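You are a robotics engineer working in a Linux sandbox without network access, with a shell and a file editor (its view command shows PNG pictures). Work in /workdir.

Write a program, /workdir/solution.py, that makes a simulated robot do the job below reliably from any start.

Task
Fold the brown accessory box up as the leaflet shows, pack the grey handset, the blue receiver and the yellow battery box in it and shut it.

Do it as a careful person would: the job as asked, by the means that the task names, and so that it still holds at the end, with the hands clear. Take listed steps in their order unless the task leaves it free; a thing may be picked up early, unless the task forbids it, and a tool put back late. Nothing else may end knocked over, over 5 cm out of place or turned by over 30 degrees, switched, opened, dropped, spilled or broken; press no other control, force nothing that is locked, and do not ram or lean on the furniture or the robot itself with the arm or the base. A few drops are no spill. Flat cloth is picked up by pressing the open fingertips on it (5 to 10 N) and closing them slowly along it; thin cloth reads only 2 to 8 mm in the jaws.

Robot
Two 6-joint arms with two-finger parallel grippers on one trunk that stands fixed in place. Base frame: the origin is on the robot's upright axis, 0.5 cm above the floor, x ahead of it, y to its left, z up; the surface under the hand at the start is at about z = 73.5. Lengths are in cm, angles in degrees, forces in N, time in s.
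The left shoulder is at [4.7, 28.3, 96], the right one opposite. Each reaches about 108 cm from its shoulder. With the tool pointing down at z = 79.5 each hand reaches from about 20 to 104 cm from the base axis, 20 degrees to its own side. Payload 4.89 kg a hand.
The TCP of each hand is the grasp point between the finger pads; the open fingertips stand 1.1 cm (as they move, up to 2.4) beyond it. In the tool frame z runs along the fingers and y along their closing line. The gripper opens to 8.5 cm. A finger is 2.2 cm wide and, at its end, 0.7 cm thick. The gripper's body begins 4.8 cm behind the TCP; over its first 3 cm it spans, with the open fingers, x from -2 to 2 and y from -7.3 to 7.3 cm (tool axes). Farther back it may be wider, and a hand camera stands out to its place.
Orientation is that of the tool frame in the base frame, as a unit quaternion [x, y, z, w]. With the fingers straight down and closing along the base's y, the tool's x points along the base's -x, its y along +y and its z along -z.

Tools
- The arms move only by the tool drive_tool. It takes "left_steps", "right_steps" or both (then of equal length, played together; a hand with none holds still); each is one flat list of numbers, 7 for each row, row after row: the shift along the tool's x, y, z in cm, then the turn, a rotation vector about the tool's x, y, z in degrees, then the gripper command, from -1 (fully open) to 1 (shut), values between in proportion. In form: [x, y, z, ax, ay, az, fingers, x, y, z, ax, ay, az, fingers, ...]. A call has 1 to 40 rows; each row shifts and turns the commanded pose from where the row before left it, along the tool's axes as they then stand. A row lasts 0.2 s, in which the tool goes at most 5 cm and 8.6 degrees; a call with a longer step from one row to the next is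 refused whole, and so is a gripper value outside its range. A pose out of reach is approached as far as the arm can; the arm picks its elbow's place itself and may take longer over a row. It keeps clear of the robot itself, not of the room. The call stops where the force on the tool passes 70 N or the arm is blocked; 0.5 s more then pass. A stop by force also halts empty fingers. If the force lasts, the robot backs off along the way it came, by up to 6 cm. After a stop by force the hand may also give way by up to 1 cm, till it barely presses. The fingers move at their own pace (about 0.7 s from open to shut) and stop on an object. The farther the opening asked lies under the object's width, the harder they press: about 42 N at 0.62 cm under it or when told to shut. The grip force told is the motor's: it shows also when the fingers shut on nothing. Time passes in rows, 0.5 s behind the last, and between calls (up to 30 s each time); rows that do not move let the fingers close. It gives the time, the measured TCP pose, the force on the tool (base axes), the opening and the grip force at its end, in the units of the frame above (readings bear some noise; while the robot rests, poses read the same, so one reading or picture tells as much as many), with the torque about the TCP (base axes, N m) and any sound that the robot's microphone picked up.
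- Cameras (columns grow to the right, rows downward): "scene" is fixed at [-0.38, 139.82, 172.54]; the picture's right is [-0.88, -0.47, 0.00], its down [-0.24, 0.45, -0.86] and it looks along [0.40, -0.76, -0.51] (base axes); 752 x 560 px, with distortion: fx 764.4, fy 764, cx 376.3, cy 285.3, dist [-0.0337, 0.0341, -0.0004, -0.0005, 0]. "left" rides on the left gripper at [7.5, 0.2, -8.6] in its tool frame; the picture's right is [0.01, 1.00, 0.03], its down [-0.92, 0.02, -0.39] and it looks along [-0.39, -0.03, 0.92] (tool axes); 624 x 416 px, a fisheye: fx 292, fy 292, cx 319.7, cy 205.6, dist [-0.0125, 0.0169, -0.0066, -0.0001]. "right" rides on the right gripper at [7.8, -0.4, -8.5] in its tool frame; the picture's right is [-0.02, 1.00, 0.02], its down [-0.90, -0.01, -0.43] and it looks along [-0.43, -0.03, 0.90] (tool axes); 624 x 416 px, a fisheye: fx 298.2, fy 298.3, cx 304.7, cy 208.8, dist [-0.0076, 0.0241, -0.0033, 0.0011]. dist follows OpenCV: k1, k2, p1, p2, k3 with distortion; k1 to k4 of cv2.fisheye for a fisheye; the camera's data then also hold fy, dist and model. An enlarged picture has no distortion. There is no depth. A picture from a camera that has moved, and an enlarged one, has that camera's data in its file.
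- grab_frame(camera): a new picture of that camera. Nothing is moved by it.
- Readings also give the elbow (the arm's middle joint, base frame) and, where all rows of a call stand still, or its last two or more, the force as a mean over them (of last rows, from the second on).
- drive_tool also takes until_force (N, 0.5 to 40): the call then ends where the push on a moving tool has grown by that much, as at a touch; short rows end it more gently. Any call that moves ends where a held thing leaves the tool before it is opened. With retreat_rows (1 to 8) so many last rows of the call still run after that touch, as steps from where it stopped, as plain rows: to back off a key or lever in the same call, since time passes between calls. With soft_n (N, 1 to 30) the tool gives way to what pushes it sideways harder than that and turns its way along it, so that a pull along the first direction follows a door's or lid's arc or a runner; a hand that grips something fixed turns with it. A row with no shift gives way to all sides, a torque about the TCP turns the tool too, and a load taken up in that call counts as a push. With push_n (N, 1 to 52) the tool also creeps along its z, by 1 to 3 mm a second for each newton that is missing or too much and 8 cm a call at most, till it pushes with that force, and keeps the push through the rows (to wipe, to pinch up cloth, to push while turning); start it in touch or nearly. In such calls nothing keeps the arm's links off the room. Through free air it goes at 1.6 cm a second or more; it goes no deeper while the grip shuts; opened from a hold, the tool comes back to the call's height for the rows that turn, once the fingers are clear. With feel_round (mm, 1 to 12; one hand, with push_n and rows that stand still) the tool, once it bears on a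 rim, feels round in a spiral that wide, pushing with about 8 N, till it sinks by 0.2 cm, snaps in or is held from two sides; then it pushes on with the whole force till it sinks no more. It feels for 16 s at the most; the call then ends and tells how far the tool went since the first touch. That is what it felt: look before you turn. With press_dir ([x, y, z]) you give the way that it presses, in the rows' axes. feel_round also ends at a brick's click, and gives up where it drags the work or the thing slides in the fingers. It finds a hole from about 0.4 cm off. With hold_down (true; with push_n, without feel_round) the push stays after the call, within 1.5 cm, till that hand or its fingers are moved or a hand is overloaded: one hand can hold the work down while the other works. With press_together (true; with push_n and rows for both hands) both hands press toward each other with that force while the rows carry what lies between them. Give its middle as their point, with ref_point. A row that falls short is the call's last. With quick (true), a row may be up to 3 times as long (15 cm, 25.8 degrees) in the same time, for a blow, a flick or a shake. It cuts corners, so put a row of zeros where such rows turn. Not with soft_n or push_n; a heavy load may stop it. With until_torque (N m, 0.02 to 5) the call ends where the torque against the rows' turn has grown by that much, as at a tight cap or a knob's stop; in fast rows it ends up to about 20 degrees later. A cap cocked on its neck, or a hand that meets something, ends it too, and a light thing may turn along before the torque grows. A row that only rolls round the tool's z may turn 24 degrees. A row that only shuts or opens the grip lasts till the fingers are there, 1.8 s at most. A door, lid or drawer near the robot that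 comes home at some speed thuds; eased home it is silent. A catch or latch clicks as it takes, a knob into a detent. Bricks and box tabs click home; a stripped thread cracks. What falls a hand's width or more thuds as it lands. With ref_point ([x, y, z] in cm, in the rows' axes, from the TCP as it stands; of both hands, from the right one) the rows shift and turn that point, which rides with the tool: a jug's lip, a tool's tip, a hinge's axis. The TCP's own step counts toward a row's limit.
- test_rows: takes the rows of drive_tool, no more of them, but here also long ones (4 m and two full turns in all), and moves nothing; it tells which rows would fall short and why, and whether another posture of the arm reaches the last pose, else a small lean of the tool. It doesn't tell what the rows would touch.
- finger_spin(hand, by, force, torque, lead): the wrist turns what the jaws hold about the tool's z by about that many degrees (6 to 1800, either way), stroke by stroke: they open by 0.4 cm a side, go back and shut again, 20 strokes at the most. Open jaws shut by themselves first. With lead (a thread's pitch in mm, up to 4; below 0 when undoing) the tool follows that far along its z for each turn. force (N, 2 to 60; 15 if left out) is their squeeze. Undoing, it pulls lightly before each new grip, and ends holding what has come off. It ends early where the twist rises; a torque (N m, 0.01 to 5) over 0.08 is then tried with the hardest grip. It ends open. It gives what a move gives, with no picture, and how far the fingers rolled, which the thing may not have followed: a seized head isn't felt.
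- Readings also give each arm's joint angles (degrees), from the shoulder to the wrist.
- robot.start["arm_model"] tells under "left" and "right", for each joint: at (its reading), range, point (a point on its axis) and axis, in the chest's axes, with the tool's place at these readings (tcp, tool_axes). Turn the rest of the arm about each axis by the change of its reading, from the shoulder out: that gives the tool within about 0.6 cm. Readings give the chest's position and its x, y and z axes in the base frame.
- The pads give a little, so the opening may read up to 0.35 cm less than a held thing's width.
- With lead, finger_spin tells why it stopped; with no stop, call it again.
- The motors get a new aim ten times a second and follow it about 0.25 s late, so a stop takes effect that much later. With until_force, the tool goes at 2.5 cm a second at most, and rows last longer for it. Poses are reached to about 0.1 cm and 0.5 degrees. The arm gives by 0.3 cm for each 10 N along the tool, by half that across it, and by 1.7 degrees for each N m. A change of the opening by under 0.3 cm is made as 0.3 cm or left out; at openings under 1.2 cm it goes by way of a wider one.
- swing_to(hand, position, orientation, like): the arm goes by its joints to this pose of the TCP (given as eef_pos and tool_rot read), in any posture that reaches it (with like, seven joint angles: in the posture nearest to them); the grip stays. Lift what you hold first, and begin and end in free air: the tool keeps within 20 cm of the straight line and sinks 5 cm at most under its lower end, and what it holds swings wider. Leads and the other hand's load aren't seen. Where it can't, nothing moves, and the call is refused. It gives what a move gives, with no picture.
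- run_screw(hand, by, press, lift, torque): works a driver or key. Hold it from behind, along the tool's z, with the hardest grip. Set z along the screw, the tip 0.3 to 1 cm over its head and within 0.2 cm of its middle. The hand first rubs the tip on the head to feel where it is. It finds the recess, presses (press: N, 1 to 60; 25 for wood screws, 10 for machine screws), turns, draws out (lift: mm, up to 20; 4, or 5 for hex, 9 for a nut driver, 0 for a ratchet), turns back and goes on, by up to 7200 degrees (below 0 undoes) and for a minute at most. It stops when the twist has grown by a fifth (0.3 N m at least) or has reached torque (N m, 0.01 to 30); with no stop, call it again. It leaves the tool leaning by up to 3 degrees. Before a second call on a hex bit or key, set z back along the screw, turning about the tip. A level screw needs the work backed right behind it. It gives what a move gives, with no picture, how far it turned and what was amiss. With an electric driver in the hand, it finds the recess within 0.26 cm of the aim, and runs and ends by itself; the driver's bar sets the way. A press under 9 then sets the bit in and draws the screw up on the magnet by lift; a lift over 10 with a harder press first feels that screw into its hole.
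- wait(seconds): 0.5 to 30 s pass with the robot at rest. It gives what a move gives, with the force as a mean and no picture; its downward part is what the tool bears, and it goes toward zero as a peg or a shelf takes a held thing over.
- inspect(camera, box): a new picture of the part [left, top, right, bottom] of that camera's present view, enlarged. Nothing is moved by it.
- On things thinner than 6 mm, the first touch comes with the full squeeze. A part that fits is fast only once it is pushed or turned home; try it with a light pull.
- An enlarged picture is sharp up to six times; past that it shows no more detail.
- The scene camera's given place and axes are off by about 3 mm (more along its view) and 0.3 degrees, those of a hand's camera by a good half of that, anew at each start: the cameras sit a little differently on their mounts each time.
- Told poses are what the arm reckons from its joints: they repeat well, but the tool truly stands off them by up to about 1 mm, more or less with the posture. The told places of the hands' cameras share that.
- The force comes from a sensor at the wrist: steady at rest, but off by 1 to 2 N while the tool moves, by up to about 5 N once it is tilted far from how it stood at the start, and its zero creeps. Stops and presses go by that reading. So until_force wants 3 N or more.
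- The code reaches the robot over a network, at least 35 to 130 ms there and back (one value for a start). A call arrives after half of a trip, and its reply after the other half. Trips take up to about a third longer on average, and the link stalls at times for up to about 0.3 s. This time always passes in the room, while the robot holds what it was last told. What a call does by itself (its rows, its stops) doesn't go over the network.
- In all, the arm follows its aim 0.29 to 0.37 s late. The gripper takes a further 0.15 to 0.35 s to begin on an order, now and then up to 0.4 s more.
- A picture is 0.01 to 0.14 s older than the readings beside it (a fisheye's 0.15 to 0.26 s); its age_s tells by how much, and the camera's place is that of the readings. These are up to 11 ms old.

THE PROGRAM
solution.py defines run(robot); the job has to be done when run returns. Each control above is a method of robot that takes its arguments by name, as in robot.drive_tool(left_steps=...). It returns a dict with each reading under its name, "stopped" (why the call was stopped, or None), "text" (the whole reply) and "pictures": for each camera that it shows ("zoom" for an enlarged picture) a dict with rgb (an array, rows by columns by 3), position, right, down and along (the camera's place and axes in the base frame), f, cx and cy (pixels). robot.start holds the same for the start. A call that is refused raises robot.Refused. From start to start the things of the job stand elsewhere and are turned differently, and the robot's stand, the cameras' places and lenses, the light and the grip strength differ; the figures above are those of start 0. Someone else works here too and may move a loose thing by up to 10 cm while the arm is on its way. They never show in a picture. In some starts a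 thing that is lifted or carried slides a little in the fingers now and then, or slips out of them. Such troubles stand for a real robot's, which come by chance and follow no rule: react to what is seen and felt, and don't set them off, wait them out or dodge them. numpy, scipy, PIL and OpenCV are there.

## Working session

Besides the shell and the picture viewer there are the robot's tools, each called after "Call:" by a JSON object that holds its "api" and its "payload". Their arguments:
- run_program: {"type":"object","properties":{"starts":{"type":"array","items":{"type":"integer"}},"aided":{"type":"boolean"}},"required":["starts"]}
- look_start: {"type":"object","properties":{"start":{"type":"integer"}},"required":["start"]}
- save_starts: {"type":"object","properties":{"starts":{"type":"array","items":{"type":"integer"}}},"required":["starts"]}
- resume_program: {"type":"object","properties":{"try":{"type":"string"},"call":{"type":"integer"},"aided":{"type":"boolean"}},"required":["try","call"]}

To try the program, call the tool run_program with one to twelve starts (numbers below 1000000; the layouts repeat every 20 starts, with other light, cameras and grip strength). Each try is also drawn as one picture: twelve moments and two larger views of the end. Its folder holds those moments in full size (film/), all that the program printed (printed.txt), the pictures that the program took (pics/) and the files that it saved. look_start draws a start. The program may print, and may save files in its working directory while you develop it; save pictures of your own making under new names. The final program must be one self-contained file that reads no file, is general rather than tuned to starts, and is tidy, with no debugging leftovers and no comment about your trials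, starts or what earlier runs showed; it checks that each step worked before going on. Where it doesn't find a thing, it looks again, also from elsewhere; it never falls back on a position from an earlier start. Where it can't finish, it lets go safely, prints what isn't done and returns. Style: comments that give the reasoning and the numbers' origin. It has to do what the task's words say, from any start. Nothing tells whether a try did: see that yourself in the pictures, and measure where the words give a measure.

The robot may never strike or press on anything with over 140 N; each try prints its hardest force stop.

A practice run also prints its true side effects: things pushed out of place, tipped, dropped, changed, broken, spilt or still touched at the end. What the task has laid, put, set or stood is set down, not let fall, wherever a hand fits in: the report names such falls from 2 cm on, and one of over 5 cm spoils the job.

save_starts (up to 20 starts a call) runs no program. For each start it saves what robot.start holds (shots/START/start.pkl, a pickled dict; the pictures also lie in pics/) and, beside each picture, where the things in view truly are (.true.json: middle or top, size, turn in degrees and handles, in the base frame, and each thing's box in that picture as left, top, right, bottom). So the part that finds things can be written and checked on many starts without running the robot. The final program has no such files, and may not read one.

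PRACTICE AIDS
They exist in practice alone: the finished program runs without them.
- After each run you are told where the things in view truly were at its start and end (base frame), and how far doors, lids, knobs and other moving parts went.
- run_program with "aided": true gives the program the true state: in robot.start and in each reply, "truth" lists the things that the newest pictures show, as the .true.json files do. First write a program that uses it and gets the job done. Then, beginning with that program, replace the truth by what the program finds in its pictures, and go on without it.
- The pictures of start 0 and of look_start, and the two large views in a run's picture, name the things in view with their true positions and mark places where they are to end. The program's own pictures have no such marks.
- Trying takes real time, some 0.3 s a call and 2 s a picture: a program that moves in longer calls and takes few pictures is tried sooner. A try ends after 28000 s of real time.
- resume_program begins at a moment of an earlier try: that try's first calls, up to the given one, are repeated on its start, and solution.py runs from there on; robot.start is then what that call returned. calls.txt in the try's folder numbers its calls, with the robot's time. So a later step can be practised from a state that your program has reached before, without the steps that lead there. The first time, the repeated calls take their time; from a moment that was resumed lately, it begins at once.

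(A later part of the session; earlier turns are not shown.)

```bash
cd /workdir && grep -E "slide|located|AGAIN|pick" runs/032_start9/log.txt | cut -c1-170 | head -32; echo; grep -B7 -m1 AGAIN runs/032_start16/log.txt | cut -c1-200; echo; sed -n '/shutting/,$p' runs/032_start23/log.txt | grep -v '^[0-9]' | cut -c1-200 | head -14; for r in 031_start10 032_start6 032_start16; do grep -B4 -A4 click runs/$r/log.txt | cut -c1-140; done
```

```text
== 12 15s located at [ 70.5 -13. ] 123.0 err [ 0.27 -0.09  0.  ] 0.2 
21 pick 30s rF[-0.2 0.6 0.8] w8.53 
25 pick 35s rF[0.2 0.5 0.8] w6.2 
26 pick 36s rF[0.0 0.3 0.6] w3.92 
  AGAIN the fingers did not get hold of the receiver
== 32 46s located at [ 70.5 -13. ] 123.0 err [ 0.26 -0.09  0.14] 0.2 
43 pick 60s rF[0.7 0.0 0.2] w8.53 
47 pick 65s rF[-0.1 -0.1 0.5] w6.2 
48 pick 70s rF[-0.1 -0.2 0.3] w4.2 
59 pick 86s lF[0.4 0.1 0.6] w8.53 
63 pick 92s lF[0.2 0.1 0.9] w7.21 
64 pick 93s lF[0.2 0.3 0.8] w5.2 
80 slide 117s lF[3.1 -2.1 7.5] w0.0 rF[-2.9 -3.7 9.7] w0.0 RB1 box[68.1, 1.7, 73.6] y163 t0
== 84 123s located at [68.1  1.8] 163.0 err [ 0.24 -0.14  0.14] -0.5 
91 slide 134s lF[4.1 -1.0 7.6] w0.0 rF[-2.4 -4.8 9.8] w0.0 box[66.7, 3.3, 73.6] y169 t0
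== 95 139s located at [66.7  3.3] 169.0 err [ 0.15 -0.09  0.14] -0.4 
102 slide 150s lF[3.9 0.1 7.8] w0.0 rF[-4.4 -3.4 10.4] w0.0 box[66.3, 3.6, 73.6] y170 t0
== 106 155s located at [66.3  3.6] 170.0 err [ 0.22 -0.11  0.14] 0.0 
114 slide 166s lF[4.0 0.2 6.8] w0.0 rF[-3.5 -1.6 8.6] w0.0 box[66.1, 3.7, 73.6] y171 t0
== 118 171s located at [66.1  3.7] 171.0 err [ 0.21 -0.14  0.14] -0.1 
125 slide 182s lF[4.6 0.4 7.9] w0.0 rF[-4.5 -2.6 11.0] w0.0 
== 129 187s located at [66.1  3.7] 171.0 err [ 0.21 -0.11  0.14] -0.1 
136 slide 197s lF[4.3 0.4 8.0] w0.0 rF[-2.4 -2.3 8.4] w0.0 box[65.9, 3.7, 73.6] y172 t0
== 140 202s located at [65.9  3.8] 172.0 err [ 0.21 -0.13  0.14] -0.4 
147 slide 212s lF[4.1 0.6 7.7] w0.0 rF[-3.7 -2.4 10.6] w0.0 
== 151 217s located at [65.9  3.8] 172.0 err [ 0.19 -0.13  0.14] -0.4 

  confirm [-0.16  0.87  0.  ] 0.58 0.92
179 carry 309s rF[0.1 0.1 -1.0] w4.0 
180 lower 312s rF[-0.2 0.2 -0.8] w4.0 
181 lower 314s rF[-0.5 -0.1 0.4] w4.0  stopped in row 7 (right hand): the force on the tool changed by as much as was asked; the commanded pose now lies on the row's line, as far along as the tool got
  set down [-0.04  0.07 -0.16] [-0.4  0.   0.6]
182 move_item 315s rF[-0.5 0.2 0.3] w4.59 
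183 move_item 317s rF[0.1 -0.1 -0.9] w8.53 
  AGAIN the handset did not get to its place

-- shutting the box
  box match 0.98 0 0.98 []
== 305 489s located at [65.   1.5] 2.0 err [-0.    0.06  0.07] -0.5 LS88 RS88 LF90 RF90 LB86 RB86 FW89 WT79 IW100 LW93 RW91 FL47
  confirm [0.05 0.07 0.  ] 0.21 0.95
  box match 0.85 1 0.84 [41, 15]
== 327 534s located at [65.   1.5] 3.0 err [0.03 0.03 0.07] -0.4 LS88 RS88 LF90 RF90 LB86 RB86 FW89 WT79 IW100 BW43 LID16 LW90 RW91 FL47
  confirm [-0.03 -0.05  0.  ] 0.11 1.0
  box match 0.93 0 0.73 [90, 52]
== 354 573s located at [65.   1.6] 3.0 err [ 0.11 -0.01  0.07] -0.5 LS89 RS89 LF90 RF90 LB89 RB89 FW89 WT79 IW100 BW89 LID90 LW90 RW91 FL90
  confirm [-0.08 -0.1   0.  ] 0.23 0.97
  box match 0.93 0 0.62 [89, 59]
== 381 611s located at [65.1  1.5] 3.0 err [0.01 0.03 0.07] -0.6 LS89 RS89 LF90 RF90 LB89 RB89 FW89 WT79 IW100 BW88 LID90 LW90 RW91 FL89
  confirm [-0.06 -0.11  0.  ] 0.18 0.98
  box match 0.92 0 0.61 [89, 57]
142 travel 234s lF[0.9 1.6 0.3] w0.0 WT54
143 roll_front 235s lF[-0.4 0.6 4.3] w0.0 
144 roll_front 236s lF[1.7 1.3 12.2] w0.0 WT55 BW0
145 roll_front 238s lF[-0.1 2.2 19.1] w0.0 LS88 RS88 FW90 WT66 IW112
146 roll_front 239s lF[1.4 3.0 24.8] w0.0 LS89 RS89 WT82 IW98 heard: click, click
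147 roll_front 240s lF[-0.3 2.0 0.2] w0.0 FW89 WT89 IW91 box[62.6, -2.6, 74.3] y7 t0 stopped in row 1 (right hand): the held thing left the 
148 roll_front 242s lF[-2.4 5.2 32.4] w0.0 rF[1.0 -0.5 -0.6] w0.97 WT91 IW89
149 roll_front 243s lF[0.3 1.3 0.1] w0.0 BW0 box[62.7, -2.6, 74.3] y7 t0
150 roll_front 245s rF[-0.5 -0.3 -0.1] w2.95 WT90
180 hover 291s lF[0.8 0.5 0.0] w0.0 WT54 IW121 LID0 box[70.5, -3.9, 74.7] y0 t0
181 travel 292s lF[0.0 0.7 0.1] w0.0 
182 roll_front 294s lF[-2.6 1.9 12.7] w0.0 WT55
183 roll_front 294s lF[-2.0 0.5 20.7] w0.0 WT57 IW120
184 roll_front 296s lF[0.1 1.4 3.1] w0.0 LS89 RS89 FW90 WT83 IW97 heard: click, click
stopped in row 1 (right hand): the held thing left the tool; the commanded pose is now the measured one
185 roll_front 297s lF[-0.1 2.9 24.0] w0.0 rF[1.7 -0.6 1.1] w0.97 WT84 BW0 box[70.6, -3.9, 74.7] y0 t0
186 roll_front 298s lF[1.2 0.9 -0.5] w0.0 FW89 WT83
187 roll_front 300s rF[0.5 -0.6 -0.3] w3.04 WT82
112 roll_front 190s rF[0.6 8.5 6.8] w1.12 LS87 RS87 FW91 WT51 IW123
113 hover 192s lF[0.4 -0.8 -0.7] w0.0 WT56 IW120 LID0 box[67.3, -3.5, 74.3] y0 t0
114 travel 194s lF[0.3 -0.7 -1.0] w0.0 
115 roll_front 195s lF[-1.3 -0.8 12.5] w0.0 WT58
116 roll_front 196s lF[-0.6 0.3 19.2] w0.0 LS89 RS89 FW90 WT81 IW100 heard: click, click
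117 roll_front 197s lF[0.3 -0.1 25.9] w0.0 
118 roll_front 198s lF[0.3 -0.7 -1.5] w0.0 IW99 box[67.3, -3.4, 74.3] y0 t0
119 roll_front 200s rF[-0.6 -0.1 -0.9] w3.04 FW89 WT79 BW0 box[67.4, -3.4, 74.3] y0 t0
120 hover 205s lF[0.4 -0.5 -0.5] w8.53 rF[-0.9 -0.2 0.1] w8.53 
```

```bash
cd /workdir && ls dev runs | head -120
```

```text
dev:
aid.py
col.py
core1.py
core2.py
core3.py
core3_v1.txt
core3_v2.txt
e1.py
e2.py
fitc.py
geo.py
last.sh
lay.py
lib0.py
m1.py
m2.py
m3.py
mk.sh
mont.py
off.py
rect.py
sum.sh
t1.py
t2.py
t3.py
t4.py
t5.py
t6.py
top.py

runs:
002_start4
003_start4
004_start4
005_start4
006_start4
007_start4
008_start0
009_start0
010_start0
011_start0
012_start0
013_start0
014_start0
015_start0
016_start0
017_start0
018_start0
019_start0
020_start0
021_start0
022_start0
023_start0
024_start0
025_start0
026_start0
027_start0
028_start0
029_start0
031_start10
031_start20
031_start9
032_start16
032_start23
032_start6
032_start9
```

```bash
cd /workdir && cat dev/core1.py
```

```text
import re
from itertools import chain, product

import cv2
import numpy as np
from numpy.linalg import norm
from scipy import ndimage
from scipy.spatial.transform import Rotation

X, Y, Z = np.eye(3)
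HANDS = {"left": 1, "right": -1}
# Where each arm's first, upright joint axis stands.
SHOULDER = {hand: 6 * X + 42 * side * Y for hand, side in HANDS.items()}

# ---------------------------------------------------------------------------------------------
# The blank, in its own frame: origin on the table under the middle of the floor, y toward the
# lid, x across. All figures are the die-cut's measures in cm; hinges lie in the card's mid-plane.
CARD = 0.3
SIDE_X, END_Y, EAR_Y, WALL = 8.65, 8.15, 7.83, 4.1
TOP, INNER = 0.68, 3.88
WING_X, LID, WING, FLAP = 8.2, 15.3, 3.3, 3.3
LID_Y = END_Y + WALL
FLAP_Y = LID_Y + LID
MIDDLE = 7 * Y
# Width, length and height of what is to be packed, in the order asked.
ITEMS = {"handset": (4.0, 11.0, 1.9), "receiver": (4.2, 9.5, 2.5), "battery box": (2.6, 5.2, 1.6)}


class Trouble(Exception):
    """A step did not work out."""


def vec(*parts):
    return np.array(parts, float)


def unit(v):
    return np.asarray(v, float) / norm(v)


def sind(deg):
    return np.sin(np.radians(deg))


def cosd(deg):
    return np.cos(np.radians(deg))


def rot(axis, deg):
    return Rotation.from_rotvec(unit(axis) * np.radians(deg)).as_matrix()


def spin(R, S):
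    """The turn from axes R to axes S, as a rotation vector in degrees along R's axes."""
    return Rotation.from_matrix(R.T @ S).as_rotvec(degrees=True)


def wrap(deg, period=360):
    return (deg + period / 2) % period - period / 2


def tool_axes(along, camera_side):
    """Tool orientation with the fingers pointing along, and the camera (tool +x) to that side."""
    z = unit(along)
    x = unit(camera_side - z * (camera_side @ z))
    return np.column_stack([x, np.cross(z, x), z])


def tip_length(width):
    """How far the fingertips stand beyond the TCP: they swing on 5.7 cm links, upright at 1 cm."""
    return 2.32 - 5.7 * (1 - np.sqrt(1 - ((width / 2 - 0.52) / 5.7) ** 2)) + 0.0014 * width ** 2


class Pose:
    """Where a hand is to be: TCP, tool axes and opening."""

    def __init__(self, p, R, width):
        self.p, self.R, self.width = np.asarray(p, float), R, width

    def __add__(self, shift):
        return Pose(self.p + shift, self.R, self.width)

    def opened(self, width):
        return Pose(self.p, self.R, width)

    @property
    def tips(self):
        return self.p + self.R[:, 2] * tip_length(self.width)


class Frame:
    """The blank's frame on the table. Its x always points away from the robot, so with the lid
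    to the right it is a mirror image: blank and robot are symmetric, and one plan serves both."""

    def __init__(self, x, y, z, yaw, mirror=1):
        self.origin, self.yaw, self.mirror = vec(x, y, z), yaw, mirror
        self.axes = rot(Z, yaw) * vec(mirror, 1, 1)

    def world(self, p):
        return self.origin + np.asarray(p, float) @ self.axes.T

    def local(self, p):
        return (np.asarray(p, float) - self.origin) @ self.axes

    def toward(self, other, part):
        """The frame part of the way to the other one, turning about the blank's middle."""
        yaw = self.yaw + wrap(other.yaw - self.yaw) * part
        middle = self.world(MIDDLE) * (1 - part) + other.world(MIDDLE) * part
        return Frame(*(middle - rot(Z, yaw) @ MIDDLE), yaw, self.mirror)

    def pose(self, p, along, camera_side, width, finger=None):
        """The pose that puts the point between the fingertips at p; with finger (a direction),
        the inner edge of the fingertip on that side instead."""
        R = tool_axes(self.axes @ along, self.axes @ camera_side)
        side = 0 if finger is None else np.sign(R[:, 1] @ self.axes @ finger)
        return Pose(self.world(p) - R @ vec(0, side * width / 2, tip_length(width)), R, width)


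def blank_frame(x, y, z, yaw):
    return Frame(x, y, z, yaw, 1 if cosd(yaw) > 0 else -1)


def overreach(hand, pose):
    """By how much the pose is too far off. The wrist, 24 cm behind the TCP, gets 91 cm from the
    shoulder; 2 cm short of that the arm is no longer stretched out."""
    return max(norm((pose.p - 24 * pose.R[:, 2] - SHOULDER[hand])[:2]) - 89, 0)


def leaning(toward, deg):
    """Direction of the fingers when the hand leans that way from upright."""
    return -Z * cosd(deg) - np.asarray(toward, float) * sind(deg)


class Arms:
    """Drives the hands through absolute poses and keeps the newest readings."""

    def __init__(self, robot):
        self.robot, self.now, self.clicks = robot, robot.start, 0
        self.aim = {hand: self.at(hand) for hand in HANDS}
        self.zero = {hand: np.zeros(3) for hand in HANDS}

    def note(self, reply):
        self.now = reply
        self.clicks += str(reply.get("heard")).count("click")

    def at(self, hand):
        R = Rotation.from_quat(self.now[hand + "_tool_rot"]).as_matrix()
        return Pose(self.now[hand + "_eef_pos"], R, min(self.now[hand + "_gripper_width"], 8.5))

    def force(self, hand):
        return np.array(self.now[hand + "_force"]) - self.zero[hand]

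    def tare(self, hand):
        """In free air: zero the force, whose offset changes with tilt, and count from where the
        hand truly is, which takes out the arm's 0.1 cm of lag."""
        self.zero[hand] = np.array(self.now[hand + "_force"])
        self.aim[hand] = self.at(hand).opened(self.aim[hand].width)

    def give(self, hand, push):
        """How far beyond a contact to aim for that push (N, base axes). The arm is a spring of
        about 31 N/cm away from its shoulder and 21 N/cm else; the elbow couples reach and height."""
        reach = self.aim[hand].p - SHOULDER[hand]
        turn = rot(Z, np.degrees(np.arctan2(reach[1], reach[0])))
        spring = turn @ np.array([[31, 0, -7], [0, 21, 0], [-7, 0, 21]]) @ turn.T
        return np.linalg.solve(spring, push)

    def spaced(self, ways, step, turn):
        """The ways with poses put in, one for each row. The hands pass their n-th poses together."""
        dense = {hand: [self.aim[hand]] for hand in ways}
        for i in range(max(map(len, ways.values()))):
            legs = {hand: (dense[hand][-1], way[min(i, len(way) - 1)]) for hand, way in ways.items()}
            count = max(max(norm(b.p - a.p) / step, norm(spin(a.R, b.R)) / turn, 1) for a, b in legs.values())
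            for part in np.linspace(0, 1, int(np.ceil(count - 1e-6)) + 1)[1:]:
                for hand, (a, b) in legs.items():
                    R = a.R @ Rotation.from_rotvec(spin(a.R, b.R) * part, degrees=True).as_matrix()
                    dense[hand].append(Pose(a.p + (b.p - a.p) * part, R, b.width))
        return {hand: way[1:] for hand, way in dense.items()}

    def rows(self, hand, way):
        return [float(number) for a, b in zip([self.aim[hand]] + way, way)
                for number in (*((b.p - a.p) @ a.R), *spin(a.R, b.R), np.clip(1 - b.width / 4.25, -1, 1))]

    def move(self, ways, step=4.5, turn=8.4, **options):
        """Play the ways ({hand: poses}). Returns whether a touch asked for ended them early."""
        while all(ways.values()):
            ways = self.spaced(ways, step, turn)
            steps = {hand + "_steps": self.rows(hand, way[:40]) for hand, way in ways.items()}
            self.note(self.robot.drive_tool(**steps, **options))
            why = self.now["stopped"] or ("a pose is out of reach" if "short" in self.now["text"] else "")
            if not why:
                self.aim.update({hand: way[:40][-1] for hand, way in ways.items()})
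                ways = {hand: way[40:] for hand, way in ways.items()}
                continue
            # After a stop the robot holds both hands where they are, not where they were sent.
            done = max(int(re.search(r"row (\d+)|$", why).group(1) or 0) - 2, 0)
            ways = {hand: ways[hand][done:] if hand in ways else [self.aim[hand]] for hand in HANDS}
            self.aim = {hand: self.at(hand).opened(ways[hand][0].width) for hand in HANDS}
            if "until_force" in options and "as was asked" in why:
                return True
            # Card that stops pressing on a finger counts as a lost load. A real loss shows in
            # the opening, which is checked where it matters, so the move goes on.
            if "left the tool" not in why:
                raise Trouble("a move was cut short: " + why)
        return False

    def go(self, hand, *poses, **options):
        return self.move({hand: poses}, **options)

    def wait(self, seconds):
        self.note(self.robot.wait(seconds=seconds))

    def await_fingers(self, hands):
        """The fingers lag the arm by up to 1.5 s."""
        for _ in range(4):
            if all(abs(self.at(hand).width - self.aim[hand].width) < 0.35 for hand in hands):
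                return
            self.wait(0.5)

    def press(self, touches, force):
        """From just above, bear down with that force on what the hands touch at these poses."""
        for hand in touches:
            self.tare(hand)
        self.move({hand: [pose, pose + self.give(hand, -force * Z)] for hand, pose in touches.items()}, step=0.6)
        for _ in range(6):
            missing = {hand: force - self.force(hand)[2] for hand in touches}
            if max(map(abs, missing.values())) < 1.2 + 0.15 * force:
                return
            self.move({hand: [self.aim[hand] + self.give(hand, -min(missing[hand], 8) * Z)] for hand in touches})
        raise Trouble("nothing bore the fingers where they pressed")
```

```bash
cd /workdir && cat dev/core2.py
```

```text
# ---------------------------------------------------------------------------------------------
# Shapes. Each is a list of slabs: (points round the slab's mid-plane, its thickness as a vector).
def outline(*corners, pitch=0.5):
    corners = np.array([(x, y, 0) for x, y in corners], float)
    return np.vstack([np.linspace(a, b, max(int(norm(b - a) / pitch), 1), endpoint=False)
                      for a, b in zip(corners, np.roll(corners, -1, 0))])


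def both_halves(*corners):
    return outline(*corners, *[(-x, y) for x, y in reversed(corners)])


def cut_panels():
    """{name: (the panel it hangs on, direction away from the hinge, hinge's distance, outline)}"""
    top, inner = LID_Y + TOP, LID_Y + TOP + INNER
    panels = {
        "front": ("floor", -Y, END_Y, both_halves((8.78, -END_Y), (8.78, -LID_Y))),
        "top": ("front", -Y, LID_Y, both_halves((8.4, -LID_Y), (8.4, -top))),
        "inner": ("top", -Y, top, both_halves((8.35, -top), (8.08, -inner), (6.6, -inner), (6.3, -inner - CARD),
                                              (3.2, -inner - CARD), (2.9, -inner))),
        "back": ("floor", Y, END_Y, both_halves((SIDE_X, END_Y), (SIDE_X, LID_Y))),
        "lid": ("back", Y, LID_Y, both_halves((WING_X, LID_Y), (WING_X, FLAP_Y))),
        "flap": ("lid", Y, FLAP_Y, both_halves((7.75, FLAP_Y), (6.55, FLAP_Y + FLAP)))}
    for side, s in SIDES.items():
        flip, rim = vec(s, 1, 1), SIDE_X + WALL
        panels[side + " side"] = ("floor", s * X, SIDE_X, flip * outline(
            (SIDE_X, -EAR_Y), (rim, -EAR_Y), (rim, EAR_Y), (SIDE_X, EAR_Y)))
        panels[side + " wing"] = ("lid", s * X, WING_X, flip * outline(
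            (WING_X, 12.85), (9, 13.1), (9.9, 13.85), (10.8, 15.1), (11.5, 16.55), (11.5, 25.5), (WING_X, 26.8)))
        for end, e, tip in (("front", -1, 13.08), ("back", 1, 12.68)):
            panels[f"{side} {end} ear"] = (side + " side", e * Y, EAR_Y, vec(s, e, 1) * outline(
                (8.95, EAR_Y), (12.55, EAR_Y), (12.55, tip - 1.9), (11.5, tip), (8.95, tip)))
    return panels


SIDES = {"near": -1, "far": 1}
FLOOR = both_halves((SIDE_X, -END_Y), (SIDE_X, END_Y))
PANELS = cut_panels()


def box_shape(frame, folds):
    """The blank with its creases bent by folds ({panel: degrees}; flat where not given)."""
    placed = {"floor": (np.eye(3), Z * CARD / 2, FLOOR)}
    for name, (parent, out, distance, points) in PANELS.items():
        R, shift, _ = placed[parent]
        S = R @ rot(np.cross(out, Z), folds.get(name, 0))
        placed[name] = (S, shift + (R - S) @ out * distance, points)
    return [(frame.world(points @ R.T + shift), frame.axes @ R[:, 2] * CARD) for R, shift, points in placed.values()]


def item_shape(name, frame):
    width, length, height = ITEMS[name]
    points = both_halves((width / 2, -length / 2), (width / 2, length / 2))
    return [(frame.world(points + Z * height / 2), frame.axes[:, 2] * height)]


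# ---------------------------------------------------------------------------------------------
# Seeing. Colours are taken as tints, (log red/green, log blue/green) less the table's own, which
# brightness, shade and a camera's cast leave alone. These are the tints of the things' paints.
TINTS = {"table": (0, 0), "card": (0.42, -0.15), "handset": (0.24, 0.11),
         "receiver": (-0.11, 0.55), "battery box": (0.37, -0.7)}
CELL = 0.5
GRID = np.stack(np.meshgrid(np.arange(30, 115, CELL), np.arange(-80, 80, CELL), [0], indexing="ij"), -1)[:, :, 0]


def cells(points):
    """Column and row of points on the plan of the table."""
    return ((points - GRID[0, 0]) / CELL)[..., 1::-1]


def sample(image, at, outside=np.nan):
    return ndimage.map_coordinates(image, [np.atleast_1d(at[..., 1]), np.atleast_1d(at[..., 0])],
                                   output=float, order=1, cval=outside)


def filled(size, polygons):
    image = np.zeros(size[:2], np.uint8)
    for polygon in polygons:
        cv2.fillPoly(image, [np.rint(polygon * 16).astype(np.int32)], 1, shift=4)
    return image


def footprint(shape):
    return filled(GRID.shape, [cells(points) for points, _ in shape]) > 0


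def distance_to(mask):
    return ndimage.distance_transform_edt(~mask) * CELL


class View:
    """A hand camera's picture, sorted into the paints."""

    def __init__(self, picture, hand):
        self.picture, self.eye = picture, np.array(picture["position"])
        self.axes = np.column_stack([picture[key] for key in ("right", "down", "along")])
        self.colour = np.log(cv2.GaussianBlur(picture["rgb"].astype(np.float32), (0, 0), 0.9) + 4)
        self.tint = self.colour[..., ::2] - self.colour[..., 1:2]
        # The lens goes dark 64 degrees off its axis, and the hand's own fingers are in the way.
        rows, columns = np.indices(self.tint.shape[:2])
        self.hidden = np.hypot(columns - picture["cx"], rows - picture["cy"]) > picture["f"] * np.radians(64)
        pad, tip = hand.width / 2, tip_length(hand.width) + 0.2
        pads = [(1.3, y, z) for y in (pad - 0.2, pad + 1.5) for z in (tip, tip - 4.2)]
        links = [(2.1, pad, tip - 3.8), (2.1, pad + 3.4, tip - 3.8), (2.1, 7.3, -7), (2.1, 0, -7)]
        palm = [(2.2, y, z) for y in (0, 4) for z in (-4.4, -8)]
        for part, s in product((pads, links, palm), (-1, 1)):
            points = np.vstack([part * vec(1, s, 1), part * vec(-1, s, 1)]) @ hand.R.T + hand.p
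            self.hidden |= filled(rows.shape, [cv2.convexHull(self.pixels(points).astype(np.float32))]) > 0

    def pixels(self, points):
        lens, q = self.picture, (points - self.eye) @ self.axes
        off = np.hypot(q[..., :1], q[..., 1:2]) + 1e-9
        angle = np.arctan2(off, q[..., 2:])
        bend = np.polyval([*lens["dist"][::-1], 1], np.minimum(angle, 1.3) ** 2)
        return q[..., :2] / off * angle * bend * (lens["f"], lens["fy"]) + (lens["cx"], lens["cy"])

    def table_tint(self, z):
        """The commonest green in the part of the table that the hands work on."""
        at = self.pixels(GRID[50:110:2, 70:250:2].reshape(-1, 3) + Z * z)
        at = at[sample(self.hidden, at, 1) == 0]
        tints = np.column_stack([sample(self.tint[..., i], at) for i in (0, 1)])
        tint = np.median(tints[tints[:, 0] <= np.median(tints[:, 0])], 0)
        for _ in range(5):
            tint = np.median(tints[norm(tints - tint, axis=1) < 0.1], 0)
        return tint

    def sort(self, table):
        """Give each pixel its share (0 to 1, NaN where hidden) of each paint."""
        tint = self.tint - table
        off = {paint: norm(tint - np.float32(own), axis=2) for paint, own in TINTS.items()}
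        self.share = {}
        for paint in TINTS:
            rival = np.min([off[other] for other in TINTS if other != paint], 0)
            self.share[paint] = np.clip(0.5 + (rival - off[paint]) * 6, 0, 1)
        # Card shades into the table through grey, so grey counts only where it is broad. It is
        # then the other hand, the leaflet or an item, and tells nothing about the card behind.
        other = ndimage.binary_opening(np.maximum(self.share["table"], self.share["card"]) < 0.5, np.ones((4, 4)))
        self.share["card"] = np.clip(0.5 + (off["table"] - off["card"]) * 3, 0, 1)
        self.share["card"][ndimage.binary_dilation(other, iterations=2)] = np.nan
        # White paper can be as little as 0.2 redder than the table.
        self.share["table"] *= np.clip(0.5 + (0.11 - tint[..., 0]) * 12, 0, 1)
        for share in self.share.values():
            share[self.hidden] = np.nan
        return self

    def plan(self, image, z):
        return sample(image, self.pixels(GRID + Z * z))


def plan_of(views, paint, z):
    """On the plan at height z: 1 where all views show the paint, -1 where none, 0 where unseen."""
    votes = np.array([view.plan(view.share[paint], z) * 2 - 1 for view in views])
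    return (np.nansum(votes, 0) / np.maximum(np.isfinite(votes).sum(0), 1)).astype(np.float32)


def search(plan, shape_at, yaws, allowed=True):
    """Slide and turn a shape over the plan; it should be all paint, and a 1.5 cm rim round it none.
    Returns the best x, y, yaw and its score, which is 1 for a perfect match and 0 for a blank."""
    best = (0, 0, 0, -1)
    for yaw in yaws:
        polygons = [points[:, 1::-1] / CELL for points, _ in shape_at(Frame(0, 0, 0, yaw))]
        reach = int(np.abs(np.vstack(polygons)).max()) + 5
        body = filled((2 * reach + 1,) * 2, [polygon + reach for polygon in polygons]) > 0
        rim = ndimage.binary_dilation(body, iterations=4) & ~ndimage.binary_dilation(body)
        score = cv2.filter2D(plan, -1, (body / body.sum() - rim / rim.sum()) / 2, borderType=cv2.BORDER_CONSTANT) * allowed
        if score.max() > best[3]:
            best = (*GRID.reshape(-1, 3)[score.argmax(), :2], yaw, score.max())
    return best


def faces(shape, parts=(-0.5, 0.5)):
    return [points + thickness * part for points, thickness in shape for part in parts]


def silhouette(view, shape):
    return filled(view.hidden.shape, [view.pixels(face) for face in faces(shape, (-0.5, 0, 0.5))])


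def find_edges(view, paint, shape, window):
    """For the points on the shape's silhouette, where the paint ends within that many cm.
    Returns their indices, for each the edge as a line in the picture (scaled to read in cm), and
    how many points of the silhouette are in sight at all."""
    rings = [view.pixels(face) for face in faces(shape)]
    at, along = np.vstack(rings), np.vstack([np.roll(ring, -1, 0) - np.roll(ring, 1, 0) for ring in rings])
    normal = along[:, ::-1] * (1, -1) / (norm(along, axis=1, keepdims=True) + 1e-9)
    mask = silhouette(view, shape)
    normal *= np.where(sample(mask, at + 2 * normal) > 0.5, -1, 1)[:, None]
    scale = view.picture["f"] / norm(np.vstack(faces(shape)) - view.eye, axis=1)
    half = np.maximum(window * scale, 3.5)
    steps = half[:, None] * np.linspace(-1, 1, 49)[1::2]
    probes = at[:, None] + normal[:, None] * steps[..., None]
    expected, seen = sample(mask, probes) > 0.5, sample(view.share[paint], probes)
    visible = ((expected == (steps < 0)) | (abs(steps) < 1.3)).all(1) & np.isfinite(seen).all(1)
    good = visible & (seen[:, 0] > 0.7) & (seen[:, -1] < 0.3)
    offset = (at * normal).sum(1) + (2 * seen.mean(1) - 1) * half
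    return np.flatnonzero(good), (normal / scale[:, None])[good], (offset / scale)[good], visible.sum()


def fit(views, paint, shape_of, guess, spread, windows=(1.2, 0.7, 0.35)):
    """Adjust the numbers that shape_of takes till its silhouette lies on the paint's edges.
    Returns them, and what part of the silhouette in sight then lies within 0.3 cm of an edge."""
    guess, spread = np.array(guess, float), np.array(spread, float)
    change = np.zeros(len(guess))
    for window in windows:
        edges = [find_edges(view, paint, shape_of(guess + change * spread), window) for view in views]

        def misses(change):
            points = np.vstack(faces(shape_of(guess + change * spread)))
            return np.concatenate([(view.pixels(points[which]) * normal).sum(1) - offset
                                   for view, (which, normal, offset, _) in zip(views, edges)])

        # Gauss-Newton with Cauchy weights. Neighbouring points err together, so each counts
        # as if it were off by 0.3 cm.
        miss = misses(change)
        slope = np.column_stack([(misses(change + 0.01 * d) - miss) / 0.01 for d in np.eye(len(guess))])
        start = miss - slope @ change
        for _ in range(5):
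            weighted = slope.T / (1 + (3 * miss / window) ** 2) / 0.3 ** 2
            change = -np.linalg.solve(weighted @ slope + np.eye(len(guess)), weighted @ start)
            miss = start + slope @ change
    return guess + change * spread, (abs(miss) < 0.3).sum() / max(sum(edge[3] for edge in edges), 20)


def measure_fold(views, frame, folds, name):
    """The angle of one crease whose silhouette covers most card and least table. Where the panel
    stands in front of other card no angle is better than another, and the expected one is kept."""
    def mismatch(angle):
        shape = box_shape(frame, {**folds, name: angle})
        wrong = sum(np.nansum(1 - 2 * view.share["card"][silhouette(view, shape) > 0]) for view in views)
        return wrong + 2 * abs(angle - folds[name])

    return min(range(-60 if name.endswith("ear") else 0, 121, 5), key=mismatch)


def table_margin(views, z):
    """For each cell of the plan, how far it lies inside the table's near edge and its two ends.
    The floor is green too, so an edge is a long straight step in colour with the table's on one side."""
    plans = [(np.dstack([view.plan(view.colour[..., i], z) for i in range(3)]), view.plan(view.share["table"], z),
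              np.nan_to_num(view.plan(view.share["card"], z))) for view in views]

    def edge(inward, turns, offsets, stretch):
        steps = []
        for colour, table, card in plans:
            def moved(image, count):
                return np.roll(image, np.rint(-count * inward[:2]).astype(int), (0, 1))
            step = np.clip(norm(moved(colour, 1) - moved(colour, -1), axis=2) / 0.15, 0, 1)
            steps.append(step * np.minimum(moved(table, 3), moved(table, 8)) * (1 - moved(card, -2)))
        step = np.nansum(steps, 0) / np.maximum(np.isfinite(steps).sum(0), 1)
        normals = [rot(Z, turn) @ inward for turn in turns]
        score = np.array([sample(step, cells(offsets[:, None, None] * normal + stretch @ rot(Z, turn).T), 0).mean(1)
                          for turn, normal in zip(turns, normals)])
        i, j = np.unravel_index(score.argmax(), score.shape)
        return turns[i], offsets[j], GRID @ normals[i] - offsets[j], score.max()

    turn, near, margin, _ = edge(X, np.arange(-15, 15, 0.5), np.arange(34, 64, 0.25), np.arange(-50, 50)[:, None] * Y)
    for s in (-1, 1):
        *_, end, score = edge(s * Y, turn + vec(-1, 0, 1), np.arange(-76, -42, 0.25), (near + np.arange(2, 45))[:, None] * X)
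        if score > 0.5:
            margin = np.minimum(margin, end)
    return margin


class Table:
    """Where there is room: for each cell, the distance to the table's edge and to what stands on it."""

    def __init__(self, views, z, loose):
        self.margins = table_margin(views, z)
        # One view of the bare top is enough: the others may see the leaflet leaning over it.
        bare = np.any([view.plan(view.share["table"], z) > 0.5 for view in views], 0)
        taken = ~ndimage.binary_opening(bare, iterations=2) & (self.margins > 1.5) & (distance_to(footprint(loose)) > 1.2)
        self.clearances = distance_to(ndimage.binary_opening(taken, np.ones((4, 4))))

    def margin(self, points):
        return sample(self.margins, cells(points), -5)

    def clearance(self, points):
        return sample(self.clearances, cells(points), 50)
```

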